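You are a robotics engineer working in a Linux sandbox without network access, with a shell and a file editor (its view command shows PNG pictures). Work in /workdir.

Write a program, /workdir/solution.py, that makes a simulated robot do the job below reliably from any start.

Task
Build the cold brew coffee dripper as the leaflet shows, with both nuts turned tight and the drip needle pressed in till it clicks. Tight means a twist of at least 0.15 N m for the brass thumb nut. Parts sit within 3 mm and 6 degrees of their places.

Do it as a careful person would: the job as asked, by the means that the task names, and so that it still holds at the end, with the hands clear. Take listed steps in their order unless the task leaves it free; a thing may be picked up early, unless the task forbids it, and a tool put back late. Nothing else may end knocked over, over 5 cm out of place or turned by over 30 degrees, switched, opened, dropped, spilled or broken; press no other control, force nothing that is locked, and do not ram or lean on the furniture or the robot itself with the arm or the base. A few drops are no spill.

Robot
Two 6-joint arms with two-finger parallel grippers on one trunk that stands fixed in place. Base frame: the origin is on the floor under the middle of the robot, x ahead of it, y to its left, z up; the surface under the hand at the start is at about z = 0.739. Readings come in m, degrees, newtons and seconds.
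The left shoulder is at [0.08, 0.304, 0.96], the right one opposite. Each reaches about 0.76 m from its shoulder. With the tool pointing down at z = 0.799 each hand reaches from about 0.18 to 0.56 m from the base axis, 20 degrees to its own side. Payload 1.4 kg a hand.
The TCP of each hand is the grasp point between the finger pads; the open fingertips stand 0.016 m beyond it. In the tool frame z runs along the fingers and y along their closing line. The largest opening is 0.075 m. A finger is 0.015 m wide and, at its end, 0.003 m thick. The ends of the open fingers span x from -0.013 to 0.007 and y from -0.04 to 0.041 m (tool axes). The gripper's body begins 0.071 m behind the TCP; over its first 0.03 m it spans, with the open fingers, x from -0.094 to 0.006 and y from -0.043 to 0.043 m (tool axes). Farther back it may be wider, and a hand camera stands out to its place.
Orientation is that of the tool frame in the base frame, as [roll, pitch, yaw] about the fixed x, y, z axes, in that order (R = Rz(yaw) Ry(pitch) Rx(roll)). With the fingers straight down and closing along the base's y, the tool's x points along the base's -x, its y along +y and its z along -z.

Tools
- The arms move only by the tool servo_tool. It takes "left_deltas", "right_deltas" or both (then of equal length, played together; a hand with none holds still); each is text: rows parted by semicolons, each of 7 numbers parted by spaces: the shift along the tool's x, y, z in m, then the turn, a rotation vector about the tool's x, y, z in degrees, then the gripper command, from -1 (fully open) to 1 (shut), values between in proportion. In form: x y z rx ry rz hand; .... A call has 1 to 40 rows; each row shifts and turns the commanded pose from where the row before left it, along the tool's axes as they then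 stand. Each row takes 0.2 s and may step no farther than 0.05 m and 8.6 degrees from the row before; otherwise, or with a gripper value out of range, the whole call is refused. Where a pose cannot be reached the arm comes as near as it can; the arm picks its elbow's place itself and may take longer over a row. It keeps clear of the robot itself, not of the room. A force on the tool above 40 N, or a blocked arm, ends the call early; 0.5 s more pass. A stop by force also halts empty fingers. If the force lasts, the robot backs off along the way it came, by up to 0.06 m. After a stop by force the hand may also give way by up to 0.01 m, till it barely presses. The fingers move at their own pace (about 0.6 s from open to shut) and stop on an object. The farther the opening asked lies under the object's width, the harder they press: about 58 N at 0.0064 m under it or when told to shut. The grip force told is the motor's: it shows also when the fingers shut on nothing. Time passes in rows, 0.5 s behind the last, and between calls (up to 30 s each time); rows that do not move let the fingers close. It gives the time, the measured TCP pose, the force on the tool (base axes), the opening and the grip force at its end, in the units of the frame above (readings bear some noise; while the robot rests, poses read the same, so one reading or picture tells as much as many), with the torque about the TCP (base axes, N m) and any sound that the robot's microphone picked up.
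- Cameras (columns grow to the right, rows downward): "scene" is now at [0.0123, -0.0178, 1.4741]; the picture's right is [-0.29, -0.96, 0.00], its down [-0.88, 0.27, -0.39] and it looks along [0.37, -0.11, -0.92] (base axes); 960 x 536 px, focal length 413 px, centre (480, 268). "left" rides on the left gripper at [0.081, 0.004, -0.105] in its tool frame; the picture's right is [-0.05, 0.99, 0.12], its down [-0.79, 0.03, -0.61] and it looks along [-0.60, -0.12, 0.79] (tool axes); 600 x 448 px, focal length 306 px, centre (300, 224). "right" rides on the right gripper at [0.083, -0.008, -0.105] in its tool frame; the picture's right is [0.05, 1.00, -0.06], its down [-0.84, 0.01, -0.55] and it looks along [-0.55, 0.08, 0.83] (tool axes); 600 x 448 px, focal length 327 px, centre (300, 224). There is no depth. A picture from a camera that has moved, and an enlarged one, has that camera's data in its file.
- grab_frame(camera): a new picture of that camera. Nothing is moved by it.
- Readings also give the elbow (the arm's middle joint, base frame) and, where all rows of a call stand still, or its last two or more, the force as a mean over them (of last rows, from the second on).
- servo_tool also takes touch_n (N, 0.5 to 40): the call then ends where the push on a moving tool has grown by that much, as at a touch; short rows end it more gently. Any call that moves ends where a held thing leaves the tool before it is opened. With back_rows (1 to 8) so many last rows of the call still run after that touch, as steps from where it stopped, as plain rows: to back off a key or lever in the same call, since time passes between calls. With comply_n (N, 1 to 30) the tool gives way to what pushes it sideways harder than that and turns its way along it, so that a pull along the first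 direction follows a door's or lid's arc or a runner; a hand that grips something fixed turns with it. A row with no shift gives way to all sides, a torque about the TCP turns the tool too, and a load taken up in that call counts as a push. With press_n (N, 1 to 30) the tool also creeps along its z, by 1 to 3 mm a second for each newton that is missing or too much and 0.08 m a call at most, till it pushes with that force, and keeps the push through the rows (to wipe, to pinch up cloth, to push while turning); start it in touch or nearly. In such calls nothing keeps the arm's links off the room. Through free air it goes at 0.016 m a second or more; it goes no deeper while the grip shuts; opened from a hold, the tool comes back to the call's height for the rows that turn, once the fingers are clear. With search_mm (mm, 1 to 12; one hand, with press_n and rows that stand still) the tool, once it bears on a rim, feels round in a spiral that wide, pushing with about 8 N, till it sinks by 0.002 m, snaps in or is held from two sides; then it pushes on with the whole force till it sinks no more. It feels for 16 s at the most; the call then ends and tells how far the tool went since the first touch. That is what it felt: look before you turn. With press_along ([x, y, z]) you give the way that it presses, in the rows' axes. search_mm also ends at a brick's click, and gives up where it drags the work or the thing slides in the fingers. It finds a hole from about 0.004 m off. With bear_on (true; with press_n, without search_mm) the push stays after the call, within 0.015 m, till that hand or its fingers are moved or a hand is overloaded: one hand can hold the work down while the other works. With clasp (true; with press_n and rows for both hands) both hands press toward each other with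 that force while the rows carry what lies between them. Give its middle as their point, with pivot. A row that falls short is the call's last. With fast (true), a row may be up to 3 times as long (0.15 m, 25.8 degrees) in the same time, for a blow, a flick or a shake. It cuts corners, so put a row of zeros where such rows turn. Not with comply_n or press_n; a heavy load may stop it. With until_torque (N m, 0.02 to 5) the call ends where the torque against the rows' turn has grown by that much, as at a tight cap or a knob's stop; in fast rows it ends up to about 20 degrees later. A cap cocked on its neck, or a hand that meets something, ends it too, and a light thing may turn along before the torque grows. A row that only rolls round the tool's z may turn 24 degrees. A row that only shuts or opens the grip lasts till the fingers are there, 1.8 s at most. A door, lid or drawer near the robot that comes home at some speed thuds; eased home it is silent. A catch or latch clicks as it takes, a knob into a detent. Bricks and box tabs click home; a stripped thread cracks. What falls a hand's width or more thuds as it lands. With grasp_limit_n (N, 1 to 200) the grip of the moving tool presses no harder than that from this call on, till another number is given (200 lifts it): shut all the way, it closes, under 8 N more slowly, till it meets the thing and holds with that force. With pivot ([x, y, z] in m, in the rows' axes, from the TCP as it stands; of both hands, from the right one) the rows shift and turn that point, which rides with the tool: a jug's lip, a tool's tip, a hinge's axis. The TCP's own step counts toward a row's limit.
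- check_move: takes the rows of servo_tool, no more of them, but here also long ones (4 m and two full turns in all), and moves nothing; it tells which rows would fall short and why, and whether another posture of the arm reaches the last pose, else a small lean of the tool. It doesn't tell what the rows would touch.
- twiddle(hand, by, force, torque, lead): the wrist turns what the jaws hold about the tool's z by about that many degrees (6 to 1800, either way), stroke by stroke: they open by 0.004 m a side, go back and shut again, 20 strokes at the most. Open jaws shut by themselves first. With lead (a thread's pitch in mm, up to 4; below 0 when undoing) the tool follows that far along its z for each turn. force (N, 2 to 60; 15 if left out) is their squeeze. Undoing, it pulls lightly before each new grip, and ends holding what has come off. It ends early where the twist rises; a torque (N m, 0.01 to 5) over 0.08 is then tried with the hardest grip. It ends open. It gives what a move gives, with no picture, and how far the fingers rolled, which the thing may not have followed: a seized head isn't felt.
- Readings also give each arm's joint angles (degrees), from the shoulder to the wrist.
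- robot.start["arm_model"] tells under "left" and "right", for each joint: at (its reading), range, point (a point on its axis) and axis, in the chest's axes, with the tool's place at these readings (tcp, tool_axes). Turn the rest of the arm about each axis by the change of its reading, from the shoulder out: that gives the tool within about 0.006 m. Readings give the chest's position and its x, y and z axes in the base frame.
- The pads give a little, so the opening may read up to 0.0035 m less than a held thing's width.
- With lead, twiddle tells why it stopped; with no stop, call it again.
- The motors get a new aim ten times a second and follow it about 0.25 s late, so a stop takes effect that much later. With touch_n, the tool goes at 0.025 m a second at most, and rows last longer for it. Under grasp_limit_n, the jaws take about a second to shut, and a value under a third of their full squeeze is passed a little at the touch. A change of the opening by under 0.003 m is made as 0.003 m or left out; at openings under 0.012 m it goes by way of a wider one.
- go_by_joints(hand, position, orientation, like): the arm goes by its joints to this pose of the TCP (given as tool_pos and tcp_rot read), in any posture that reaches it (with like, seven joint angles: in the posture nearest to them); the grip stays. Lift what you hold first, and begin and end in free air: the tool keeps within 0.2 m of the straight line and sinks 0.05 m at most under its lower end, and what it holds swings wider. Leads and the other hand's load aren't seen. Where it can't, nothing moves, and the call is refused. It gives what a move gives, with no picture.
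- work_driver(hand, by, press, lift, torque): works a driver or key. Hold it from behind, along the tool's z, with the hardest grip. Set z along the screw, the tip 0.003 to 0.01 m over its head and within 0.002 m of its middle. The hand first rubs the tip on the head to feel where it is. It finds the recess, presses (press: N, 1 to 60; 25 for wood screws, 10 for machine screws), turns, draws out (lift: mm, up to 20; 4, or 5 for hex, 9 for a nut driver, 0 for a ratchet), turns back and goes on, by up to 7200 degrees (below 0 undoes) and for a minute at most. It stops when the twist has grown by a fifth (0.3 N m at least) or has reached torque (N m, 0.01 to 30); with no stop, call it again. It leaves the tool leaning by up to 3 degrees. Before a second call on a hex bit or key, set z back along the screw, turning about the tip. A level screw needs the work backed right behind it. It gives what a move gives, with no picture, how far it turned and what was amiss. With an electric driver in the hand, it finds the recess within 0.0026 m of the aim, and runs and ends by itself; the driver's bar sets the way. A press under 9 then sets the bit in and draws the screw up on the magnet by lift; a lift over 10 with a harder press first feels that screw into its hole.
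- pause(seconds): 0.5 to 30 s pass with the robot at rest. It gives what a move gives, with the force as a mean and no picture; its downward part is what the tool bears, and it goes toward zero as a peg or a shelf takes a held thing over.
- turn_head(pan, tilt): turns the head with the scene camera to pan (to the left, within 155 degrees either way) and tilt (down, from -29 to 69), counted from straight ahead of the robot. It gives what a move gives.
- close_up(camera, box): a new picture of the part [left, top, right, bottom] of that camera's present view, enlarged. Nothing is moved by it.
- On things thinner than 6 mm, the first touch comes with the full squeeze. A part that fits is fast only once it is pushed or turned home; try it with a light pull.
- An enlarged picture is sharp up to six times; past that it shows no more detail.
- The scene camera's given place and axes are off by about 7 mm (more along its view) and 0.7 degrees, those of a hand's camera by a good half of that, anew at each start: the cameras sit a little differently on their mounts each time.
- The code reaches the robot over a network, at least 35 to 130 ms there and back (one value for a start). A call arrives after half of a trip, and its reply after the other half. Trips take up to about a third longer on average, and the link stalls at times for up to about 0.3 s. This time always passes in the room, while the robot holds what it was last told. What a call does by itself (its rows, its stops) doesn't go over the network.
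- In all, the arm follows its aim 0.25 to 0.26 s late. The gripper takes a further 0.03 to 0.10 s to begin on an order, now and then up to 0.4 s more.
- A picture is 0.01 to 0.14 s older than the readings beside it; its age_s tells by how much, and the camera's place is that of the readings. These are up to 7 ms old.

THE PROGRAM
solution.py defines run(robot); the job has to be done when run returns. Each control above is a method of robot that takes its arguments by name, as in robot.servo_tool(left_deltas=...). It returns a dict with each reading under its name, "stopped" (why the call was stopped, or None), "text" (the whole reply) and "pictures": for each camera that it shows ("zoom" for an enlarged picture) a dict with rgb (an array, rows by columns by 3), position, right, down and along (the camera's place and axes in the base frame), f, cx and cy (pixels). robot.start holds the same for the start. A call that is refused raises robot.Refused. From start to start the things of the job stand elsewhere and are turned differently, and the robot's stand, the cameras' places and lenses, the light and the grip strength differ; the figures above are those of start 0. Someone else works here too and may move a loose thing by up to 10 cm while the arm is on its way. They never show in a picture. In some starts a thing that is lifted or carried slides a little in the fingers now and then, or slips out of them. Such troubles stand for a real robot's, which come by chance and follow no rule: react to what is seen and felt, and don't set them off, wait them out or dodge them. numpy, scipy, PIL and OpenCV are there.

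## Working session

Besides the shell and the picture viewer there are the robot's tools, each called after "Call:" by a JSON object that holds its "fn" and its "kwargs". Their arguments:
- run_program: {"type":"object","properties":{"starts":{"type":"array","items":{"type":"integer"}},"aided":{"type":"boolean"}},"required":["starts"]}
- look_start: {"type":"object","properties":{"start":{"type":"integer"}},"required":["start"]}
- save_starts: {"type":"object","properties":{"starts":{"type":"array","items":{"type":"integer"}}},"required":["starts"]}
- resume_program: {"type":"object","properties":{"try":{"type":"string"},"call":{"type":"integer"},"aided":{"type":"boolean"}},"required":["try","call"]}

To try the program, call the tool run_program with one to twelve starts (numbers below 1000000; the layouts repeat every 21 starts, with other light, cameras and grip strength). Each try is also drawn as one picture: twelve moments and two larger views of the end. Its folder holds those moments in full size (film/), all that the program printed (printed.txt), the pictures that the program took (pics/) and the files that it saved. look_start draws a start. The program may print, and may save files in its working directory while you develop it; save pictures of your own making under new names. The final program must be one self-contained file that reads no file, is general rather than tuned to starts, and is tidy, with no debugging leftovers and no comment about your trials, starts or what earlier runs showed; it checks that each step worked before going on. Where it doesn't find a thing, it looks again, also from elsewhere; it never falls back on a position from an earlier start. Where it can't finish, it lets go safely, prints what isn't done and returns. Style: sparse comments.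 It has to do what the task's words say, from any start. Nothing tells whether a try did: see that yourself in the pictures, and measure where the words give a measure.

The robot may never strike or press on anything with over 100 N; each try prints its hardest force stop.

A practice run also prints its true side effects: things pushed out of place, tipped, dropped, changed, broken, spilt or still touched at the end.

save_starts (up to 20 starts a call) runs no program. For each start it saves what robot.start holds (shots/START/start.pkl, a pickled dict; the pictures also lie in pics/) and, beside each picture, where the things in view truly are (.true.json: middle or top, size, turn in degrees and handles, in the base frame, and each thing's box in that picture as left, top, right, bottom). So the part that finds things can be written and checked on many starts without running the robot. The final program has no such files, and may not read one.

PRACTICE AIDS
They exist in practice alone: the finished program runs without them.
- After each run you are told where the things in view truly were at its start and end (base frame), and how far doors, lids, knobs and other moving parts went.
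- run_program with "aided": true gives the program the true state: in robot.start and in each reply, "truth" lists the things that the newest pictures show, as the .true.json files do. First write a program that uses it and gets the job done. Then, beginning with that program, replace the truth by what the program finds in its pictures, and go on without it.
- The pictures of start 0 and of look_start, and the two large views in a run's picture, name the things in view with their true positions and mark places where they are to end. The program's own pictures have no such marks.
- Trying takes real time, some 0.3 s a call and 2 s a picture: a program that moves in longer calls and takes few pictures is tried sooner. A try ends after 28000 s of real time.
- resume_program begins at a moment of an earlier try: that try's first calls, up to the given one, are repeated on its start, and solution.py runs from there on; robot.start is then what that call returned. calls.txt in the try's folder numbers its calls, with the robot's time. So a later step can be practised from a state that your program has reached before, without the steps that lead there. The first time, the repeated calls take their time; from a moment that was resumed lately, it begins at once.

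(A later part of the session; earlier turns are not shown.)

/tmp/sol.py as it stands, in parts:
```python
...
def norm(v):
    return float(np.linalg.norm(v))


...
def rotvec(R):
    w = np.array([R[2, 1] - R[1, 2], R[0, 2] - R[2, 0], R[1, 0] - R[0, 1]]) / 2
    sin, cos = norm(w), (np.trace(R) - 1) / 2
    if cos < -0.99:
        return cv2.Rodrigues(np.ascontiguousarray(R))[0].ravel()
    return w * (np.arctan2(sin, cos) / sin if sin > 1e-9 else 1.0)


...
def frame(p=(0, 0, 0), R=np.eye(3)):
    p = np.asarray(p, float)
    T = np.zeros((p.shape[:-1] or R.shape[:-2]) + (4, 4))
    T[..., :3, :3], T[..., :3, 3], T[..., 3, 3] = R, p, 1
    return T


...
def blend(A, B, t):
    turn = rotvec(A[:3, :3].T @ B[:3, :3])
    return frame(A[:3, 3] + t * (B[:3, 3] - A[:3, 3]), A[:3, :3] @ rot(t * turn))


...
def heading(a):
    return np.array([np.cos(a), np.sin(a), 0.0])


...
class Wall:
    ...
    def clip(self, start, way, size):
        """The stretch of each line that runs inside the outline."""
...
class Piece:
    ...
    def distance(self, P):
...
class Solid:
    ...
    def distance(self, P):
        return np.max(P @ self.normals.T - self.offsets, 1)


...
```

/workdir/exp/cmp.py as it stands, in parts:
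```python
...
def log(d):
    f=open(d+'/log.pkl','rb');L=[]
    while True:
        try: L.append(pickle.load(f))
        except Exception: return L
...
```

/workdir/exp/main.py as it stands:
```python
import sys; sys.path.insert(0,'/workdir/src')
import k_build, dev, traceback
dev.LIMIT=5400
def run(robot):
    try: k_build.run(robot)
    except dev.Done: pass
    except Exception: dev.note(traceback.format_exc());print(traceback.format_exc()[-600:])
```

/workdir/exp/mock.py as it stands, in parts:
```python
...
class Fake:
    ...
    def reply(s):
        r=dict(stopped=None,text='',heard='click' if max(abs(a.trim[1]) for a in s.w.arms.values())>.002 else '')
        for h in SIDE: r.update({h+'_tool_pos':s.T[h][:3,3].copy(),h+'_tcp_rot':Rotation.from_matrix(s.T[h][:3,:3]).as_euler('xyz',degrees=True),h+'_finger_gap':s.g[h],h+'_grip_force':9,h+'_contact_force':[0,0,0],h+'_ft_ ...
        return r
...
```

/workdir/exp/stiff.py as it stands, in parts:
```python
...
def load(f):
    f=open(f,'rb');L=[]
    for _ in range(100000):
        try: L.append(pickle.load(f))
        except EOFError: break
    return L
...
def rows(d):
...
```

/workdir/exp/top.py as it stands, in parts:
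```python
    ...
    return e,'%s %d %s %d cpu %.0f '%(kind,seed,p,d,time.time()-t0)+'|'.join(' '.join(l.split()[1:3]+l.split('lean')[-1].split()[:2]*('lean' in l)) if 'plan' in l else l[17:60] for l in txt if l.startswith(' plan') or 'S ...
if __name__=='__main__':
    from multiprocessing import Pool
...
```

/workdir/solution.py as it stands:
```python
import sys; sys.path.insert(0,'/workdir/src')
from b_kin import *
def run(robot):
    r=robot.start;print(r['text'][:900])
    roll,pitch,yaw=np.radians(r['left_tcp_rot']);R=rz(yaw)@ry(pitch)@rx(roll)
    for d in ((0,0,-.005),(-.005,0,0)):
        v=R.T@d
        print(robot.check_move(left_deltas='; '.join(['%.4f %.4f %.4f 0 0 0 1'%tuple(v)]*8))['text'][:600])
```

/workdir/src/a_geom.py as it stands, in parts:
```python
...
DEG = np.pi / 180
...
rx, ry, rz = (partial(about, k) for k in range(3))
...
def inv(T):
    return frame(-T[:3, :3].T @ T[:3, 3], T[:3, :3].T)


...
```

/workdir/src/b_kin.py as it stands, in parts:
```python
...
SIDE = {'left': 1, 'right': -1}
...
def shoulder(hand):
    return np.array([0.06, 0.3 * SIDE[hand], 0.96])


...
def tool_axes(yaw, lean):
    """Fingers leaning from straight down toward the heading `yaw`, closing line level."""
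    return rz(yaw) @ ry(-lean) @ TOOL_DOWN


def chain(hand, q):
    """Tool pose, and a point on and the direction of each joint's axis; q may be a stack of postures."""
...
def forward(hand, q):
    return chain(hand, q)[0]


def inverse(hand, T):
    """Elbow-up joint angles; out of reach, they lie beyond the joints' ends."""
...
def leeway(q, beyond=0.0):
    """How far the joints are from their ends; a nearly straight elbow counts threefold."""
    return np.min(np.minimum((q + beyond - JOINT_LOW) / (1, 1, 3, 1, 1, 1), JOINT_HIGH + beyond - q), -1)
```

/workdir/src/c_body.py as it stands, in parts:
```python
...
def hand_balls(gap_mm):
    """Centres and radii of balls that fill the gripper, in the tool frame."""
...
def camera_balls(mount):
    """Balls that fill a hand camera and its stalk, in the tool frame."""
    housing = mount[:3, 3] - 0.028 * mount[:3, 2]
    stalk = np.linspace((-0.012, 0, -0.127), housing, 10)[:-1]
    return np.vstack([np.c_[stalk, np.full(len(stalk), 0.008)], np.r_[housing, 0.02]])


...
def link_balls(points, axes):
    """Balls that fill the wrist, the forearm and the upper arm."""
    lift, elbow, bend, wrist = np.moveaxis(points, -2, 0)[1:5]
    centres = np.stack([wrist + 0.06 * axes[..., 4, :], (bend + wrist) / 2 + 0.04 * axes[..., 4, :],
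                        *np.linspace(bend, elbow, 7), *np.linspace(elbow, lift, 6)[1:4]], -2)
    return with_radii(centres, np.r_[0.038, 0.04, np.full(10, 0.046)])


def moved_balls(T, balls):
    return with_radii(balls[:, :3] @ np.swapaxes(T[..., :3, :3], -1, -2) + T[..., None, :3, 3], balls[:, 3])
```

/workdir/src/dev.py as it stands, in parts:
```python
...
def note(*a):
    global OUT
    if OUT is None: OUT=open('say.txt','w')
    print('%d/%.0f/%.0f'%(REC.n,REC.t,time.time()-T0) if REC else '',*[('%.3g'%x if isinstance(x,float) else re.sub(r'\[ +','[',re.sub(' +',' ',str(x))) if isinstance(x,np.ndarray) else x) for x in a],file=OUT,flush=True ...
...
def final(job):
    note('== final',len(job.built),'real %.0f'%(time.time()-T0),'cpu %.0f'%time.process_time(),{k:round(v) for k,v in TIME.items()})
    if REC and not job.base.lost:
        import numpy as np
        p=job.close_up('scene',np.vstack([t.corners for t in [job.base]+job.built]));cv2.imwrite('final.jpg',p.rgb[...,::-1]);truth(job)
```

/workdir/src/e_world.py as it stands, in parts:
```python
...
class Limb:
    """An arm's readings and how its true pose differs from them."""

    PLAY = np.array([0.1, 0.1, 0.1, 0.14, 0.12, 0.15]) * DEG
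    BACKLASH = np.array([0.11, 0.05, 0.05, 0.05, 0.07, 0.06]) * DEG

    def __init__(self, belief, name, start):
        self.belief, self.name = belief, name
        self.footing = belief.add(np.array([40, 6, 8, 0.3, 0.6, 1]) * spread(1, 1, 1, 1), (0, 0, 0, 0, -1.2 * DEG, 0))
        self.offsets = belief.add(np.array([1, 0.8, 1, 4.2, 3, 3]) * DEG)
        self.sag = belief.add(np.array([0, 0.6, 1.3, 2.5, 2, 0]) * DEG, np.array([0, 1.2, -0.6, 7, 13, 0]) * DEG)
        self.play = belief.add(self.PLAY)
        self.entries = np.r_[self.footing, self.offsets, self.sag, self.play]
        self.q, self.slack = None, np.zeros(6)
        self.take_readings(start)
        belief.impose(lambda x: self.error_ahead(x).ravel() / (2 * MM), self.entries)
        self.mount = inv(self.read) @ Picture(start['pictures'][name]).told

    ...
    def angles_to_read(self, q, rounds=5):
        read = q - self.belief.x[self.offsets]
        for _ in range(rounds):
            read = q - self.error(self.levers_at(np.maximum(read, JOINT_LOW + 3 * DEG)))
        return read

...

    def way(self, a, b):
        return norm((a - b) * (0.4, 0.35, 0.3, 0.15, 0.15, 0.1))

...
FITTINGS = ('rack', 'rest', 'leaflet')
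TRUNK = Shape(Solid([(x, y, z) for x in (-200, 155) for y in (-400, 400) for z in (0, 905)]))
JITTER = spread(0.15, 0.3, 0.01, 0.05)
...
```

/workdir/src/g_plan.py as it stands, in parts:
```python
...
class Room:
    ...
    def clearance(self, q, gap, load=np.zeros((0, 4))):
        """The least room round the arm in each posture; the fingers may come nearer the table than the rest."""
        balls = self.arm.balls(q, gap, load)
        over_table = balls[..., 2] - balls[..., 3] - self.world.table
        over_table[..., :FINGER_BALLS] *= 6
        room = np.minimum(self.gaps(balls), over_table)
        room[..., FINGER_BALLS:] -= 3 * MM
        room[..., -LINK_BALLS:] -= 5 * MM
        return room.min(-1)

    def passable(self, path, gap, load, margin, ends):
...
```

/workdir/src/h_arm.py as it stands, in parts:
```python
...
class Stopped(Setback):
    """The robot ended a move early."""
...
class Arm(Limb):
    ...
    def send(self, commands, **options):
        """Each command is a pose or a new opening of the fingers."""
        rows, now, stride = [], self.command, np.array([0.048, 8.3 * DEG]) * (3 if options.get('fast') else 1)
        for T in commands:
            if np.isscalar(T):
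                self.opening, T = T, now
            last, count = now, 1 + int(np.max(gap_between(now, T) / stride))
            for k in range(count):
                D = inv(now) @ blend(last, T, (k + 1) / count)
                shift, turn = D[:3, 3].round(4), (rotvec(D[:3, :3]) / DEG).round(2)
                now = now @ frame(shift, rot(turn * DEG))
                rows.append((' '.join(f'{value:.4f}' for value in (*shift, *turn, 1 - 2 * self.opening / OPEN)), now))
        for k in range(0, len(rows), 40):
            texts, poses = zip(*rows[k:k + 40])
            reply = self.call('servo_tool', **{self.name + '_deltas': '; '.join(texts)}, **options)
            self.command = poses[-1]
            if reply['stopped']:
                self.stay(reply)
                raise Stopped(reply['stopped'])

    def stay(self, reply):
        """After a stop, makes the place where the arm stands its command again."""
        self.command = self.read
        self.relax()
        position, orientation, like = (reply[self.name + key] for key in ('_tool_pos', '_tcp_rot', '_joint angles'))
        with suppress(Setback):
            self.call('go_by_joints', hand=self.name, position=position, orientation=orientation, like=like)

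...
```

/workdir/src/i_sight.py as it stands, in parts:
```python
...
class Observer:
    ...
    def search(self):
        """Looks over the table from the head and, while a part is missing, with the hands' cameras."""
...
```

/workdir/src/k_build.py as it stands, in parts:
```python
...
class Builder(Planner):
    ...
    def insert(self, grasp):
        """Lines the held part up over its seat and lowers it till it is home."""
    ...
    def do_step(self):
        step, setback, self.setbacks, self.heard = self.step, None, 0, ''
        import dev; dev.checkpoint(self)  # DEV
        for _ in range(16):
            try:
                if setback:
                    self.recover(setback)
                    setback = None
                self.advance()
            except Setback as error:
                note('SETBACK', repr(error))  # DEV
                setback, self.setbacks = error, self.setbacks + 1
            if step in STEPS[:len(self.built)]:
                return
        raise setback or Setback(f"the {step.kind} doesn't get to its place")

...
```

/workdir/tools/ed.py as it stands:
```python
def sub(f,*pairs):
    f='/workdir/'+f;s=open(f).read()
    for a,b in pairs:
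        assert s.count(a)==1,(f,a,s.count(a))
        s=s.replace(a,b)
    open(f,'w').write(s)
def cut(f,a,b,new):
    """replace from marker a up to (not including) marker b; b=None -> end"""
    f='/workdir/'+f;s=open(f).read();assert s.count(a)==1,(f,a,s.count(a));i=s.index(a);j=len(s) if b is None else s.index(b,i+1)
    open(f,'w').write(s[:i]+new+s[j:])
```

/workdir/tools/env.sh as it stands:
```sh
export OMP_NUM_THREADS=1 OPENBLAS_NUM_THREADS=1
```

Call:
{"fn": "resume_program", "kwargs": {"try": "035_start302", "call": 119, "aided": true}}

```text
start 302: the program ran to its end; ended at 176 s after 2 calls; force stops 0; side effects: ct long1 is still touched; picture: runs/036_start302/film.png
truly, at the start (base frame, m): dripper base middle [0.345, 0.289, 0.757], turned 2.0 degrees; long post middle [0.565, 0.423, 0.833], turned -98.0 degrees; short post middle [0.566, 0.373, 0.812], turned -79.0 degrees; long post middle [0.565, 0.472, 0.833], turned -8.0 degrees; short post middle [0.566, 0.324, 0.812], turned -100.0 degrees; dripper shelf middle [0.332, 0.026, 0.758], turned 5.0 degrees; dripper shelf middle [0.334, -0.084, 0.764], turned -5.0 degrees; cork cup middle [0.566, 0.238, 0.761], turned 109.0 degrees; coffee beaker middle [0.529, 0.168, 0.789], turned -148.0 degrees; beaker funnel middle [0.495, 0.586, 0.756], turned -107.0 degrees; amber grounds glass middle [0.448, 0.46, 0.777], turned 2.0 degrees; steel filter middle [0.301, 0.396, 0.77], turned -53.0 degrees; shower dish middle [0.64, 0.589, 0.753], turned -153.0 degrees; flask lid middle [0.588, 0.053, 0.752], turned 135.0 degrees; brass thumb nut middle [0.512, -0.064, 0.752], turned -74.0 degrees; brass thumb nut middle [0.495, -0.327, 0.752], turned 89.0 degrees
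truly, at the end (base frame, m): dripper base middle [0.345, 0.289, 0.757], turned 2.0 degrees; long post middle [0.555, 0.424, 0.833], turned -97.0 degrees; short post middle [0.552, 0.375, 0.812], turned -86.0 degrees; long post middle [0.271, 0.291, 0.882], turned 4.0 degrees; short post middle [0.548, 0.326, 0.812], turned -102.0 degrees; dripper shelf middle [0.332, 0.026, 0.758], turned 5.0 degrees; dripper shelf middle [0.334, -0.084, 0.764], turned -5.0 degrees; cork cup middle [0.345, 0.289, 0.773], turned 24.0 degrees; coffee beaker middle [0.344, 0.289, 0.806], turned -134.0 degrees; beaker funnel middle [0.344, 0.289, 0.855], turned -128.0 degrees; amber grounds glass middle [0.448, 0.46, 0.777], turned 2.0 degrees; steel filter middle [0.301, 0.396, 0.77], turned -53.0 degrees; shower dish middle [0.64, 0.589, 0.753], turned -153.0 degrees; blue water flask middle [0.6, -0.222, 0.785], turned 40.0 degrees; flask lid middle [0.588, 0.053, 0.752], turned 135.0 degrees; brass thumb nut middle [0.512, -0.064, 0.752], turned -74.0 degrees
time_s: 175.5
left_tool_pos: [0.2638, 0.2888, 0.9591]
left_tcp_rot: [-174.9, 37.4, -170.0]
left_contact_force: [2.5, -0.1, 2.2]
left_ft_torque: [0.0, 0.09, 0.02]
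left_finger_gap: 0.0228
left_grip_force: 53.0
left_joint angles: [3.4, -42.8, 0.0, 141.5, 43.8, 93.1, 10.6]
left_elbow: [-0.099, 0.309, 1.1539]
left hand out of reach, approached as far as the arm can: row 5 (row 5: the arm would meet the robot's body; short by 0.004 m and 1.0 degrees)
right_tool_pos: [0.1603, -0.5269, 1.0122]
right_tcp_rot: [-178.9, 0.5, 118.4]
right_contact_force: [0.5, 1.5, 0.1]
right_ft_torque: [0.0, -0.08, -0.08]
right_finger_gap: 0.075
right_grip_force: 0.0
right_joint angles: [-64.8, 4.2, 0.0, 92.8, 82.4, 91.1, -3.2]
right_elbow: [0.0769, -0.3361, 1.223]
left joints allow a turn about the tool's z of: [0.0, -120.0]
chest position: [0.0001, -0.0, 0.9599]
chest axes: [[1.0, 0.0, 0.0], [0.0, 1.0, 0.0], [0.0,
left hand would fall short: row 1, 2, 3, 4, 5, 6, 7, 8 (row 1: the arm would meet the robot's body; short by 0.005 m and 0.0 degrees; no clear posture reaches the last pose from here; it does with the tool turned by [-2.0, 15.0, -1.0] degrees about the base axes)
left hand would fall short: row 1, 2, 3, 4, 5, 6, 7, 8 (row 1: the arm would meet the robot's body; short by 0.005 m and 0.0 degrees; no clear posture reaches the last pose from here; it does with the tool turned by [-2.0, 15.0, -1.0] degrees about the base axes)
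```

```bash
cd /workdir && cat > exp/selfc.py <<'EOF'
import sys; sys.path.insert(0,'/workdir/src')
from b_kin import *
import pickle,time
def run(robot):
    r=robot.start;rng=np.random.default_rng(0);out=[];t0=time.time()
    for n in range(3000):
        if time.time()-t0>150: break
        h=('left','right')[n%2]
        roll,pitch,yaw=np.radians(r[h+'_tcp_rot']);now=frame(r[h+'_tool_pos'],rz(yaw)@ry(pitch)@rx(roll))
        b=rng.uniform(-85,85)*DEG;z=rng.uniform(.77,1.15);R=tool_axes(b+rng.normal(0,25)*DEG,rng.uniform(-10,95)*DEG)@rz(rng.normal(0,50)*DEG*(rng.uniform()<.5))
        T=frame([(*(shoulder(h)+d*heading(b))[:2],z) for d in np.arange(.62,.08,-.008)],R);q=inverse(h,T);k=np.flatnonzero(leeway(q)>1*DEG)
        if len(k)<8: continue
        k=max(np.split(k,np.flatnonzero(np.diff(k)>1)+1),key=len)[-24:]
        q0=inverse(h,now);rows=[];poses=list(forward(h,np.linspace(q0,q[k[0]],4)[1:-1]))+list(T[k])
        for P in poses:
            D=inv(now)@P;now=P;rows.append(' '.join('%.5f'%v for v in (*D[:3,3],*(rotvec(D[:3,:3])/DEG),0)))
        try: txt=robot.check_move(**{h+'_deltas':'; '.join(rows)})['text']
        except robot.Refused as e: txt='REFUSED '+str(e)
        out.append((h,np.array(poses),txt))
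    pickle.dump((out,{h:(r[h+'_tool_pos'],r[h+'_tcp_rot'],{k:v for k,v in r['pictures'][h].items() if k!='rgb'}) for h in SIDE}),open('selfc.pkl','wb'));print(len(out))
EOF
cp exp/selfc.py solution.py
```

```text
(no output)
```

Call:
{"fn": "run_program", "kwargs": {"starts": [302], "aided": true}}

```text
start 302: the program ran to its end; ended at 81 s after 918 calls; force stops 0; side effects: none; picture: runs/037_start302/film.png
truly, at the start (base frame, m): dripper base middle [0.345, 0.289, 0.757], turned 2.0 degrees; long post middle [0.565, 0.423, 0.833], turned -98.0 degrees; short post middle [0.566, 0.373, 0.812], turned -79.0 degrees; long post middle [0.565, 0.472, 0.833], turned -8.0 degrees; short post middle [0.566, 0.324, 0.812], turned -100.0 degrees; dripper shelf middle [0.332, 0.026, 0.758], turned 5.0 degrees; dripper shelf middle [0.334, -0.084, 0.764], turned -5.0 degrees; cork cup middle [0.566, 0.238, 0.761], turned 109.0 degrees; coffee beaker middle [0.529, 0.168, 0.789], turned -148.0 degrees; beaker funnel middle [0.495, 0.586, 0.756], turned -107.0 degrees; amber grounds glass middle [0.448, 0.46, 0.777], turned 2.0 degrees; steel filter middle [0.301, 0.396, 0.77], turned -53.0 degrees; shower dish middle [0.64, 0.589, 0.753], turned -153.0 degrees; flask lid middle [0.588, 0.053, 0.752], turned 135.0 degrees; brass thumb nut middle [0.512, -0.064, 0.752], turned -74.0 degrees; brass thumb nut middle [0.495, -0.327, 0.752], turned 89.0 degrees
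truly, at the end (base frame, m): dripper base middle [0.345, 0.289, 0.757], turned 2.0 degrees; long post middle [0.565, 0.423, 0.833], turned -98.0 degrees; short post middle [0.566, 0.373, 0.812], turned -79.0 degrees; long post middle [0.565, 0.472, 0.833], turned -8.0 degrees; short post middle [0.566, 0.324, 0.812], turned -100.0 degrees; dripper shelf middle [0.332, 0.026, 0.758], turned 5.0 degrees; dripper shelf middle [0.334, -0.084, 0.764], turned -5.0 degrees; cork cup middle [0.566, 0.238, 0.761], turned 109.0 degrees; coffee beaker middle [0.529, 0.168, 0.789], turned -148.0 degrees; beaker funnel middle [0.495, 0.586, 0.756], turned -107.0 degrees; amber grounds glass middle [0.448, 0.46, 0.777], turned 2.0 degrees; steel filter middle [0.301, 0.396, 0.77], turned -53.0 degrees; shower dish middle [0.64, 0.589, 0.753], turned -153.0 degrees; flask lid middle [0.588, 0.053, 0.752], turned 135.0 degrees; brass thumb nut middle [0.512, -0.064, 0.752], turned -74.0 degrees; brass thumb nut middle [0.495, -0.327, 0.752], turned 89.0 degrees
918
```

```bash
cd /workdir && . tools/env.sh && cat > exp/selfa.py <<'EOF'
import sys; sys.path.insert(0,'/workdir/src')
from g_plan import *
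import pickle,re,collections
np.set_printoptions(precision=3,suppress=True,linewidth=200)
out,st=pickle.load(open('runs/037_start302/selfc.pkl','rb'))
mount={}
for h,(p,rr,pic) in st.items():
    roll,pitch,yaw=np.radians(rr);mount[h]=inv(frame(p,rz(yaw)@ry(pitch)@rx(roll)))@frame(pic['position'],np.array([pic['right'],pic['down'],pic['along']]).T)
D=[]
for h,P,txt in out:
    m=re.search(r'short: row ([\d, ]+)\(row \d+: ([^;]*)',txt)
    bad=[int(x)-1 for x in m.group(1).split(',')] if m else []
    D.append((h,P,bad,m.group(2) if m else txt[:40]))
if __name__=='__main__':
    print(collections.Counter(re.sub(r'[\d.]+','#',d[3]) for d in D).most_common(12))
    for h,P,bad,why in [d for d in D if d[2] and d[2][0]>3][:45]:
        T=P[bad[0]];q=inverse(h,T);cb=moved_balls(T,camera_balls(mount[h]));hb=moved_balls(T,hand_balls(37))
        print(h[0],why[14:40],(q/DEG).round(),'cam',(cb[-1,:3]-shoulder(h))*(1,SIDE[h],1),'trunk %.3f %.3f'%((TRUNK.distance(cb[:,:3])-cb[:,3]).min(),(TRUNK.distance(hb[:,:3])-hb[:,3]).min()))
EOF
python exp/selfa.py
```

```text
[('every row is in reach', 433), ("the arm would meet the robot's body", 408), ('the arm would meet the other arm', 73), ("the arm can't take that pose from this posture", 3), ('joint # at its end (# is at the shoulder)', 1)]
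l meet the robot's body [ 28.  -6. 138.  56.  -2.  11.] cam [0.057 0.012 0.058] trunk 0.083 0.013
r meet the robot's body [ 76. -73. 163.   8. -75.  24.] cam [ 0.059 -0.     0.013] trunk 0.048 0.117
l meet the robot's body [ 58.   5. 149.  18.  -4. -28.] cam [-0.015  0.121 -0.062] trunk 0.001 0.022
r meet the robot's body [-35. -26. 135.  68.  -0.  -3.] cam [0.013 0.015 0.091] trunk 0.126 0.009
r meet the robot's body [ 33. -78. 172.  20.  -4. -13.] cam [ 0.04  -0.047 -0.08 ] trunk -0.045 0.030
l meet the robot's body [-37.  -9. 156.   5.  44.  52.] cam [ 0.096 -0.139 -0.111] trunk -0.019 0.051
l meet the robot's body [ 14.   7. 153.  28.   1.  -9.] cam [ 0.026  0.043 -0.034] trunk -0.001 0.005
r meet the robot's body [-68. -39. 164.   7.   8.   7.] cam [ 0.01   0.084 -0.069] trunk -0.034 0.032
l meet the robot's body [-73. -30. 152.  31.  51.   5.] cam [ 0.037 -0.029 -0.003] trunk 0.032 0.020
r meet the robot's body [-41. -79. 146.  52. -26.  12.] cam [-0.051  0.026  0.039] trunk 0.074 0.094
l meet the robot's body [ 63.   6. 153. -14.  -2.  -3.] cam [ 0.046  0.126 -0.118] trunk 0.006 0.061
l meet the robot's body [ 84. -74. 161.  22.  -3.  -1.] cam [-0.006  0.064 -0.027] trunk 0.008 0.085
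r meet the robot's body [-30. -16. 150.  36.   2.  13.] cam [ 0.024  0.061 -0.013] trunk 0.022 0.014
l meet the robot's body [ 81.   2. 153.  -5.  -7. -12.] cam [-0.019  0.124 -0.101] trunk 0.004 0.075
r meet the robot's body [-101.  -36.  145.   70.   40.   88.] cam [-0.106  0.109 -0.005] trunk 0.030 0.009
l meet the robot's body [ 67.   4. 142.  37.   0. -11.] cam [-0.006  0.088 -0.005] trunk 0.030 0.036
r meet the robot's body [-24. -27. 163.  26.  15. -31.] cam [ 0.051 -0.055 -0.031] trunk 0.004 0.002
r meet the robot's body [ 38. -14. 148.  34.  32.  91.] cam [ 0.236 -0.058 -0.048] trunk 0.058 -0.003
l meet the robot's body [-20. -52. 156.  30.  26.  23.] cam [ 0.046 -0.045 -0.025] trunk 0.010 0.059
r meet the robot's body [ 31. -38. 139.  76.  -0. -24.] cam [-0.041 -0.032  0.097] trunk 0.132 0.015
l meet the robot's body [ 75.   1. 138.  48.   0.  -2.] cam [0.003 0.074 0.03 ] trunk 0.059 0.038
r meet the robot's body [ 59. -47. 129.  84.   9.  50.] cam [0.097 0.046 0.127] trunk 0.162 0.068
l meet the robot's body [ -2. -18. 152.  45.  -0. -66.] cam [0.114 0.135 0.013] trunk 0.048 0.001
l meet the robot's body [ 20. -41. 142.  69.   0.  56.] cam [ 0.067 -0.098  0.09 ] trunk 0.125 0.009
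l meet the robot's body [124. -56. 149.  49. -85.  -2.] cam [0.03  0.013 0.031] trunk 0.066 0.121
r meet the robot's body [ 37.  -7. 160.  -2.  13.  22.] cam [ 0.114 -0.022 -0.101] trunk -0.001 0.016
r meet the robot's body [  3. -13. 145.  41.  -2. -17.] cam [ 0.058 -0.032  0.007] trunk 0.042 0.049
r meet the robot's body [ 66.  24. 135. -61.  22. -12.] cam [ 0.115 -0.336 -0.121] trunk -0.000 0.014
l meet the robot's body [ -5. -60. 140.  62. -41.   5.] cam [-0.035 -0.02   0.065] trunk 0.100 0.083
l meet the robot's body [  20.  -33.  141.   78.  -21. -109.] cam [0.12  0.165 0.042] trunk 0.077 -0.003
r meet the robot's body [ -8. -26. 172. -13.  20.  32.] cam [ 0.107  0.081 -0.111] trunk -0.008 0.038
l meet the robot's body [-80. -41. 161.  52.  72. -10.] cam [0.036 0.053 0.059] trunk 0.091 0.032
r meet the robot's body [ 23. -33. 152.  45.  10.  33.] cam [ 0.072  0.053 -0.001] trunk 0.034 -0.001
r meet the robot's body [ -0.   1. 142.  44.   3.  -9.] cam [ 0.065 -0.013  0.01 ] trunk 0.045 0.042
l meet the robot's body [-36. -50. 160.  41. -17. -28.] cam [ 0.059  0.038 -0.03 ] trunk 0.005 -0.019
l meet the robot's body [ 19. -28. 165.  20.   9.  60.] cam [ 0.112 -0.084 -0.055] trunk -0.003 0.006
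r meet the robot's body [ 28. -63. 152.  58.  25. -33.] cam [-0.065 -0.056  0.048] trunk 0.083 0.014
l meet the robot's body [ 68. -15. 173. -44.  -4.  -2.] cam [ 0.038  0.134 -0.128] trunk 0.014 0.045
l meet the robot's body [ 25. -39. 152.  51. -31.  18.] cam [ 0.011 -0.048  0.044] trunk 0.079 0.019
l meet the robot's body [-41. -16. 144.  53.  69.  47.] cam [ 0.047 -0.044 -0.028] trunk 0.007 0.055
r meet the robot's body [ 58. -59. 157.  28.  -4.  13.] cam [ 0.066 -0.021 -0.016] trunk 0.019 0.021
l meet the robot's body [-51. -30. 147.  36.  29.  17.] cam [ 0.03  -0.054 -0.001] trunk 0.034 0.034
l meet the robot's body [ 84.  -1. 162. -20. -12. -21.] cam [-0.042  0.126 -0.126] trunk 0.006 0.048
r meet the robot's body [-36. -62. 169.  39.   2. -66.] cam [ 0.111 -0.075 -0.019] trunk 0.016 -0.015
l meet the robot's body [ 88.  12. 146.  30.  -1.  41.] cam [ 0.092  0.089 -0.036] trunk -0.001 0.037
```

```bash
cd /workdir && . tools/env.sh && cat > exp/selfb.py <<'EOF'
from selfa import *
from scipy.optimize import least_squares
def seg(P,a,b):
    t=np.clip(np.sum((P-a[:,None])*(b-a)[:,None],-1)/np.sum((b-a)**2,-1)[:,None],0,1)
    return np.linalg.norm(P-a[:,None]-t[...,None]*(b-a)[:,None],axis=-1)
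F=[];Q=[]
for h,P,bad,why in D:
    if bad and bad[0]>3 and 'body' in why:
        T=blend(P[bad[0]-1],P[bad[0]],.5)[None];q=inverse(h,T);_,pts,ax=chain(h,q)
        row=[]
        for B in (camera_balls(mount[h]),hand_balls(37)):
            b=moved_balls(T,B);c,r=b[...,:3],b[...,3]
            sh=shoulder(h)[None]
            row+=[(TRUNK.distance(c[0])-r[0]).min(),(seg(c,sh-UP*.1,sh)-r).min(),(seg(c,pts[:,1]-UP*.1,pts[:,1])-r).min(),(seg(c,pts[:,1],pts[:,2])-r).min(),(seg(c,pts[:,2],pts[:,3])-r).min()]
        F.append(row);Q.append(q[0])
F=np.array(F)*1000;Q=np.array(Q)/DEG
k=np.minimum(F[:,0],F[:,5])>6
print(len(F),k.sum())
print('cam: trunk sh lift upper fore | hand')
for f,q in sorted(zip(F[k].round().tolist(),Q[k].round().tolist()),key=lambda r:-min(r[0][2],r[0][3],r[0][7],r[0][8]))[::1][:22]: print(np.array(f),np.array(q))
m=np.min(F[k][:,[2,3,7,8]],1);print(np.percentile(m,[0,5,25,50,75,90,95,100]))
EOF
cd exp && cd .. && PYTHONPATH=exp python exp/selfb.py
```

```text
Traceback (most recent call last):
  File "/workdir/exp/selfb.py", line 1, in <module>
    from selfa import *
  File "/workdir/exp/selfa.py", line 2, in <module>
    from g_plan import *
  File "/workdir/src/g_plan.py", line 1, in <module>
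    from f_find import *
  File "/workdir/src/f_find.py", line 1, in <module>
    from e_world import *
  File "/workdir/src/e_world.py", line 1, in <module>
    from d_fit import *
  File "/workdir/src/d_fit.py", line 1, in <module>
    from c_body import *
  File "/workdir/src/c_body.py", line 1, in <module>
    from c_shapes import *
  File "/workdir/src/c_shapes.py", line 1, in <module>
    from b_kin import *
  File "/workdir/src/b_kin.py", line 1, in <module>
    from a_geom import *
  File "/workdir/src/a_geom.py", line 7, in <module>
    import cv2
ModuleNotFoundError: No module named 'cv2'
```

```bash
cd /workdir && . tools/env.sh && python exp/selfb.py
```

```text
379 211
cam: trunk sh lift upper fore | hand
[113. 407. 388. 333. 102.  28. 362. 342. 251.  21.] [ 65.  57. 113. -71. -32.  20.]
[ 70. 270. 252. 284. 109.  18. 233. 213. 203.  24.] [ 52.  30. 148. -53.  39.  24.]
[ 10. 179. 160. 194. 110.  18. 262. 242. 221.  14.] [ 58.  22. 134.  -0.   3.   7.]
[ 59. 172. 155. 157. 114.  11. 187. 167. 168.  17.] [ 47.  -9. 140.  32.  21.  50.]
[ 44. 173. 157. 182. 115.  27. 169. 149. 153.  17.] [-49.   2. 151.  14. -21. -66.]
[ 41. 154. 139. 145. 111.  34. 169. 149. 170.  14.] [ 55.   8. 144.  24.   3.  53.]
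[ 20. 152. 133. 178. 110.  46. 213. 193. 185.  15.] [-46.  14. 147. -13.   6.  10.]
[ 17. 152. 132. 165. 110.  60. 160. 141. 140.  25.] [-58. -14. 160. -17. -43. -29.]
[ 63. 176. 156. 176. 114.  42. 145. 126. 127.  32.] [-89.   5. 163. -10.  57.  65.]
[ 37. 139. 124. 131. 111.  12. 156. 136. 137.  14.] [-48. -13. 154.  19.  -5. -54.]
[  9. 136. 119. 185.  99.  44. 144. 124. 125.  27.] [ 85.  20. 170. -73. -46.  11.]
[ 65. 135. 120. 118. 109.  10. 153. 133. 135.  14.] [ 47.  -2. 136.  49.  -2.  38.]
[ 19. 135. 116. 121. 110.  19. 220. 201. 202.  14.] [ 50.  11. 134.  29.   2.  19.]
[ 56. 169. 149. 174. 112.  14. 134. 114. 116.  30.] [-22.   7. 168. -29. -53. -50.]
[ 15. 127. 115. 126. 111.  23. 130. 110. 132.  15.] [-19.  -3. 154.  22.  -7. -46.]
[ 21. 130. 110. 147. 110.  60. 151. 132. 132.  15.] [-65. -13. 162. -22.  12.   4.]
[ 23. 159. 139. 139. 114.  22. 122. 105. 109.  34.] [ 119.   -9.  149.   51.  -62. -102.]
[ 10. 124. 104. 143. 110.  95. 226. 206. 195.  14.] [ 61.  16. 142.   1.  -1.   1.]
[ 17. 123. 104. 163. 108.  39. 137. 118. 118.  21.] [-87.  -5. 167. -32.  32.  10.]
[ 14. 130. 116. 118. 113.  17. 122. 102. 106.  16.] [-82. -20. 150.  39.  16.  53.]
[ 10. 119. 101. 153. 111.  52. 153. 133. 133.  15.] [ 84.   0. 161. -20. -12. -21.]
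[ 13. 134. 118. 157. 113.  17. 121. 101. 103.  27.] [  7.   6. 169. -17.  45.  50.]
[ 10.89   19.325  28.236  35.508  60.427 100.892 118.505 251.436]
```

```bash
cd /workdir && . tools/env.sh && cat > exp/selfb.py <<'EOF'
from selfa import *
def seg(P,a,b):
    t=np.clip(np.sum((P-a[:,None])*(b-a)[:,None],-1)/np.sum((b-a)**2,-1)[:,None],0,1)
    return np.linalg.norm(P-a[:,None]-t[...,None]*(b-a)[:,None],axis=-1)
def feat(h,T):
    T=T[None];q=inverse(h,T);_,pts,ax=chain(h,q);row=[]
    for b in (moved_balls(T,camera_balls(mount[h])),moved_balls(T,hand_balls(37)),link_balls(pts,ax)[:,:3]):
        c,r=b[...,:3],b[...,3]
        row+=[(TRUNK.distance(c[0])-r[0]).min(),(seg(c,pts[:,0]-UP*.1,pts[:,0])-r).min(),(seg(c,pts[:,1],pts[:,2])-r).min()]
    return np.r_[np.array(row)*1000,T[0,:3,3]*(1000,1000*SIDE[h],1000),q[0]/DEG]
F=np.array([feat(h,blend(P[bad[0]-1],P[bad[0]],.5)) for h,P,bad,why in D if bad and bad[0]>3 and 'body' in why])
G=np.array([feat(h,P[k]) for h,P,bad,why in D for k in [(bad[0] if bad else len(P))-1] if k>2])
F=F[F[:,9]>200];G=G[G[:,9]>200]
print('free minima',np.percentile(G[:,:9],[0,1,3],axis=0).round())
R=np.array([0,38,36,5,38,36,-5,30,30])
m=(F[:,:9]-R).min(1);print(len(F),np.percentile(m,[0,5,25,50,75,90,95,100]).round())
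for k in np.argsort(-m)[:16]: print(F[k].round())
for j in range(9): print(j,np.sort(F[(F[:,:9]-R).argmin(1)==j,j]).round()[::2])
EOF
python exp/selfb.py
```

```text
free minima [[-60.  17.  18. -24.  57.  45. -34.  46.  40.]
 [-49.  30.  22. -12.  66.  53. -16.  51.  40.]
 [-37.  35.  26.  -1.  75.  63.   2.  58.  41.]]
173 [-60. -42. -15.  -6.  -0.   9.  12.  29.]
[ 41. 154. 145.  34. 169. 170.  78. 190. 146. 205. 460. 791.  55.   8. 144.  24.   3.  53.]
[ 21. 130. 147.  60. 151. 132.  87. 113.  87. 215. 562. 861. -65. -13. 162. -22.  12.   4.]
[ 20. 152. 178.  46. 213. 185.  54. 177. 137. 286. 515. 779. -46.  14. 147. -13.   6.  10.]
[ 15. 127. 126.  23. 130. 132.  73. 147. 114. 229. 252. 792. -19.  -3. 154.  22.  -7. -46.]
[ 18. 114. 113.  19. 150. 148.  61. 160. 124. 229. 208. 787. -35.   3. 151.  18.  -2. -35.]
[ 19. 135. 121.  19. 220. 202.  75. 232. 173. 224. 114. 809.  50.  11. 134.  29.   2.  19.]
[ 14. 117. 127.  38. 171. 149.  67. 148. 116. 238. 484. 817.  51.  -6. 154.   3. -15. -25.]
[ 32.  68.  55.  18. 129. 123.  87. 178. 139. 208. 335. 820.  22.  -2. 147.  38.  -0.  29.]
[ 71.  56.  49.  77. 110. 101. 227. 186. 156. 203. 352. 996.  53. -61. 141.  62. -39. -38.]
[  12.   63.   49.  121.  103.   95.  142.   87.   83.  211.  194. 1031.  -27.  -84.  163.   21.   80.   10.]
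[  23.   65.   48.  128.  115.  107.  164.  109.  100.  220.  210. 1039.  -33.  -78.  158.   28.   82.   19.]
[ 13. 134. 157.  17. 121. 103.  33.  86.  61. 233. 184. 775.   7.   6. 169. -17.  45.  50.]
[ 113.  407.  333.   28.  362.  251.    6.  298.  203.  383. -147.  804.   65.   57.  113.  -71.  -32.   20.]
[ 11. 106. 105.  16. 143. 143.  51. 154. 120. 234. 382. 789. -39.   2. 153.  18.   6. -41.]
[ 10. 124. 143.  95. 226. 195.  65. 200. 152. 201. 551. 770.  61.  16. 142.   1.  -1.   1.]
[ 10. 179. 194.  18. 262. 221.  45. 232. 173. 233.  12. 771.  58.  22. 134.  -0.   3.   7.]
0 [-60. -51. -48. -46. -45. -37. -36. -35. -30. -29. -28. -25. -22. -21. -21. -20. -16. -15. -15. -14. -12. -11.  -9.  -8.  -8.  -7.  -6.  -4.  -4.  -2.  -1.  -0.   1.   2.   5.   8.  10.  11.  14.
  20.]
1 [38.]
2 [16. 19. 20. 22. 22. 24. 25. 26. 26. 27. 27. 28. 29. 29. 30. 30. 31. 31. 31. 32. 33. 33. 34. 34. 35. 35. 36. 36. 36. 40. 41. 48.]
3 [-24. -15.  -9.  -3.  -1.   5.   7.  10.  11.  13.  14.  18.  19.]
4 []
5 []
6 [-3.]
7 []
8 []
```

```bash
cd /workdir && . tools/env.sh && cat exp/cmp.py | head -12; cat exp/res.py; python - <<'EOF'
import pickle,glob,re
for f in sorted(glob.glob('runs/0[23]*/log.pkl')):
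    L=[];fh=open(f,'rb')
    try:
        while 1: L.append(pickle.load(fh))
    except Exception: pass
    o=[(n,len(str(kw).split(';')),l,[k for k in d if 'reach' in k]) for n,name,kw,d in L for l in d['text'].splitlines() if 'out of reach' in l]
    if o: print(f,len(L),len(o),o[:2])
EOF
```

```text
import sys; sys.path[:0]=['/workdir/exp','/workdir/tools','/workdir/src']
import pickle,glob,dev
from k_build import *
from col import K
def log(d):
    f=open(d+'/log.pkl','rb');L=[]
    while True:
        try: L.append(pickle.load(f))
        except Exception: return L
if __name__=='__main__':
  d='runs/'+sys.argv[1];L=log(d)
  for n in sys.argv[2:]:
import sys; sys.path.insert(0,'/workdir/src')
from k_build import *
import dev, traceback
def resume(robot,f,n=None):
    robot=dev.Rec(robot);job=dev.restore('/workdir/runs/'+f+'.pkl',robot)
    if n:
        robot.n=n
        for a in job.arms: a.take_readings(robot.start);a.opening=a.gap
        for a in job.arms: a.stay(robot.start)
    return job
def steps(job,count):
    try:
        for _ in range(count): job.do_step()
        job.stand_back();dev.final(job)
    except Exception: note(traceback.format_exc());print(traceback.format_exc()[-600:])
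```

```bash
cd /workdir && . tools/env.sh && python - <<'EOF'
import sys; sys.path.insert(0,'tools')
from ed import *
sub('src/e_world.py',
('''        self.q, self.slack = None, np.zeros(6)
''','''        self.q, self.slack, self.girth = None, np.zeros(6), 0.06
'''),
('''    def way(self, a, b):''','''    def self_gap(self, q):
        """How far the robot reckons the hand's camera to be from the arm's own shoulder and upper arm."""
        T, points, _ = chain(self.name, self.angles_to_read(q, 1))
        lift, elbow = points[..., 1, :], points[..., 2, :]
        limb = np.concatenate([np.linspace(lift - 0.06 * UP, lift, 3), np.linspace(lift, elbow, 12)])
        return np.linalg.norm(limb - moved_balls(T, self.camera_balls)[..., -1, :3], axis=-1).min(0) - self.girth

    def way(self, a, b):'''),
("for y in (-400, 400) for z in (0, 905)","for y in (-420, 420) for z in (0, 905)"))
sub('src/g_plan.py',("        return room.min(-1)\n","        return np.minimum(room.min(-1), 3 * self.arm.self_gap(q))\n"))
sub('src/h_arm.py',('''            if reply['stopped']:
                self.stay(reply)
                raise Stopped(reply['stopped'])
''','''            fell_short = 'out of reach' in reply['text']
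            self.girth += 6 * MM * fell_short
            if reply['stopped'] or fell_short:
                self.stay(reply)
                raise Stopped(reply['stopped'] or 'the arm fell short')
'''))
sub('src/k_build.py',("                note('SETBACK', repr(error))  # DEV\n","                note('SETBACK', repr(error)); dev.setback(self)  # DEV\n"))
open('src/dev.py','a').write('''
def setback(job):
    if REC and job.setbacks>=7: final(job);raise Done
''')
EOF
time timeout 550 python exp/mock.py 2>&1 | cut -c1-130 | head -70
```

```text
0 built 0 sim 0 calls 0 cpu 0  += toll([tools], opening, np.isfinite(total))
             ~~~~^^^^^^^^^^^^^^^^^^^^^^^^^^^^^^^^^^^^^^
  File "/workdir/src/g_plan.py", line 172, in toll
    clear = room.clearance(q[k], gap)
  File "/workdir/src/g_plan.py", line 96, in clearance
    return np.minimum(room.min(-1), 3 * self.arm.self_gap(q))
                                        ~~~~~~~~~~~~~~~~~^^^
  File "/workdir/src/e_world.py", line 138, in self_gap
    return np.linalg.norm(limb - moved_balls(T, self.camera_balls)[..., -1, :3], axis=-1).min(0) - self.girth
                                                                                                   ^^^^^^^^^^
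AttributeError: 'Arm' object has no attribute 'girth'

1 built 0 sim 0 calls 0 cpu 0  += toll([tools], opening, np.isfinite(total))
             ~~~~^^^^^^^^^^^^^^^^^^^^^^^^^^^^^^^^^^^^^^
  File "/workdir/src/g_plan.py", line 172, in toll
    clear = room.clearance(q[k], gap)
  File "/workdir/src/g_plan.py", line 96, in clearance
    return np.minimum(room.min(-1), 3 * self.arm.self_gap(q))
                                        ~~~~~~~~~~~~~~~~~^^^
  File "/workdir/src/e_world.py", line 138, in self_gap
    return np.linalg.norm(limb - moved_balls(T, self.camera_balls)[..., -1, :3], axis=-1).min(0) - self.girth
                                                                                                   ^^^^^^^^^^
AttributeError: 'Arm' object has no attribute 'girth'

2 built 0 sim 0 calls 0 cpu 0  += toll([tools], opening, np.isfinite(total))
             ~~~~^^^^^^^^^^^^^^^^^^^^^^^^^^^^^^^^^^^^^^
  File "/workdir/src/g_plan.py", line 172, in toll
    clear = room.clearance(q[k], gap)
  File "/workdir/src/g_plan.py", line 96, in clearance
    return np.minimum(room.min(-1), 3 * self.arm.self_gap(q))
                                        ~~~~~~~~~~~~~~~~~^^^
  File "/workdir/src/e_world.py", line 138, in self_gap
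    return np.linalg.norm(limb - moved_balls(T, self.camera_balls)[..., -1, :3], axis=-1).min(0) - self.girth
                                                                                                   ^^^^^^^^^^
AttributeError: 'Arm' object has no attribute 'girth'

3 built 0 sim 0 calls 0 cpu 0  += toll([tools], opening, np.isfinite(total))
             ~~~~^^^^^^^^^^^^^^^^^^^^^^^^^^^^^^^^^^^^^^
  File "/workdir/src/g_plan.py", line 172, in toll
    clear = room.clearance(q[k], gap)
  File "/workdir/src/g_plan.py", line 96, in clearance
    return np.minimum(room.min(-1), 3 * self.arm.self_gap(q))
                                        ~~~~~~~~~~~~~~~~~^^^
  File "/workdir/src/e_world.py", line 138, in self_gap
    return np.linalg.norm(limb - moved_balls(T, self.camera_balls)[..., -1, :3], axis=-1).min(0) - self.girth
                                                                                                   ^^^^^^^^^^
AttributeError: 'Arm' object has no attribute 'girth'

4 built 0 sim 0 calls 0 cpu 0  += toll([tools], opening, np.isfinite(total))
             ~~~~^^^^^^^^^^^^^^^^^^^^^^^^^^^^^^^^^^^^^^
  File "/workdir/src/g_plan.py", line 172, in toll
    clear = room.clearance(q[k], gap)
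  File "/workdir/src/g_plan.py", line 96, in clearance
    return np.minimum(room.min(-1), 3 * self.arm.self_gap(q))
                                        ~~~~~~~~~~~~~~~~~^^^
  File "/workdir/src/e_world.py", line 138, in self_gap
    return np.linalg.norm(limb - moved_balls(T, self.camera_balls)[..., -1, :3], axis=-1).min(0) - self.girth
                                                                                                   ^^^^^^^^^^
AttributeError: 'Arm' object has no attribute 'girth'

5 built 0 sim 0 calls 0 cpu 0  += toll([tools], opening, np.isfinite(total))
             ~~~~^^^^^^^^^^^^^^^^^^^^^^^^^^^^^^^^^^^^^^
  File "/workdir/src/g_plan.py", line 172, in toll
    clear = room.clearance(q[k], gap)
  File "/workdir/src/g_plan.py", line 96, in clearance
    return np.minimum(room.min(-1), 3 * self.arm.self_gap(q))
                                        ~~~~~~~~~~~~~~~~~^^^
  File "/workdir/src/e_world.py", line 138, in self_gap
    return np.linalg.norm(limb - moved_balls(T, self.camera_balls)[..., -1, :3], axis=-1).min(0) - self.girth
                                                                                                   ^^^^^^^^^^
real	0m0.880s
user	0m1.101s
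sys	0m0.128s
```

```bash
cd /workdir && . tools/env.sh && python - <<'EOF'
import sys; sys.path.insert(0,'tools')
from ed import *
sub('src/e_world.py',
('''        self.q, self.slack, self.girth = None, np.zeros(6), 0.06
''','''        self.q, self.slack = None, np.zeros(6)
'''),
('''0.07, 0.06]) * DEG
''','''0.07, 0.06]) * DEG
    girth = 0.06
'''))
EOF
time timeout 550 python exp/mock.py 2>&1 | cut -c1-110 | head -60
```

```text
0 built 17 sim 721 calls 327 cpu 17 
1 built 17 sim 810 calls 370 cpu 25 
       plan funnel inf
       plan short 7.75 left [-6. 39. 106. -21. 21. 14.] lean 58 58 [0. 0. 1. 0.3 -0.07 0.74]
2 built 17 sim 758 calls 342 cpu 17 
3 built 17 sim 734 calls 338 cpu 24 
       plan lid 4.6 right [6. 59. 67. 39. 0. 0.] lean 16 16 [0. 0. 1. 0.3 0. 0.74]
4 built 17 sim 750 calls 344 cpu 21 
5 built 17 sim 754 calls 348 cpu 19 
6 built 17 sim 777 calls 361 cpu 20 
       plan funnel 12.4 left [-50. 41. 104. 52. -45. -114.] lean 48 48 home
7 built 17 sim 801 calls 364 cpu 19 
8 built 17 sim 755 calls 353 cpu 18 
       plan nut 3.92 right [-3. 50. 83. 39. -0. -0.] lean 8 8 [0. 0. 1. 0.26 0.04 0.74]
9 built 17 sim 746 calls 347 cpu 17 
10 built 17 sim 851 calls 385 cpu 23 
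       plan filter 8.41 right [11. 74. 44. 7. 0. -0.] lean 55 55 [0. 0. 1. 0.33 0. 0.75]
       plan nut 6.06 right [18. 65. 61. 11. -0. -0.] lean 43 43 [0. 0. 1. 0.33 0. 0.75]
       plan lid 10.1 right [24. 80. 33. 20. 13. 12.] lean 48 48 [0. 0. 1. 0.33 0. 0.75]
11 built 17 sim 716 calls 332 cpu 19 
12 built 17 sim 745 calls 342 cpu 19 
       plan amber inf
       plan amber 8.3 left [6. 74. 43. 16. 8. 78.] lean 47.5 20 [0. 0. 1. 0.3 -0.03 0.74]
13 built 17 sim 740 calls 339 cpu 16 
14 built 17 sim 746 calls 335 cpu 19 
15 built 17 sim 722 calls 332 cpu 16 
16 built 17 sim 789 calls 355 cpu 18 
       plan cup inf
       plan cup 8.28 left [-1. 83. 32. 20. -22. -64.] lean 49.5 40 [0. 0. 1. 0.26 0.11 0.73]
17 built 17 sim 743 calls 350 cpu 18 
18 built 17 sim 773 calls 372 cpu 21 
       plan lid 5.61 right [-7. 52. 80. 24. -0. -0.] lean 24 24 [0. 0. 1. 0.37 0. 0.74]
19 built 17 sim 715 calls 337 cpu 27 
20 built 17 sim 815 calls 373 cpu 16 
real	3m30.529s
user	6m46.099s
sys	0m0.467s
```

```bash
cd /workdir && cp exp/main.py solution.py
```

```text
(no output)
```

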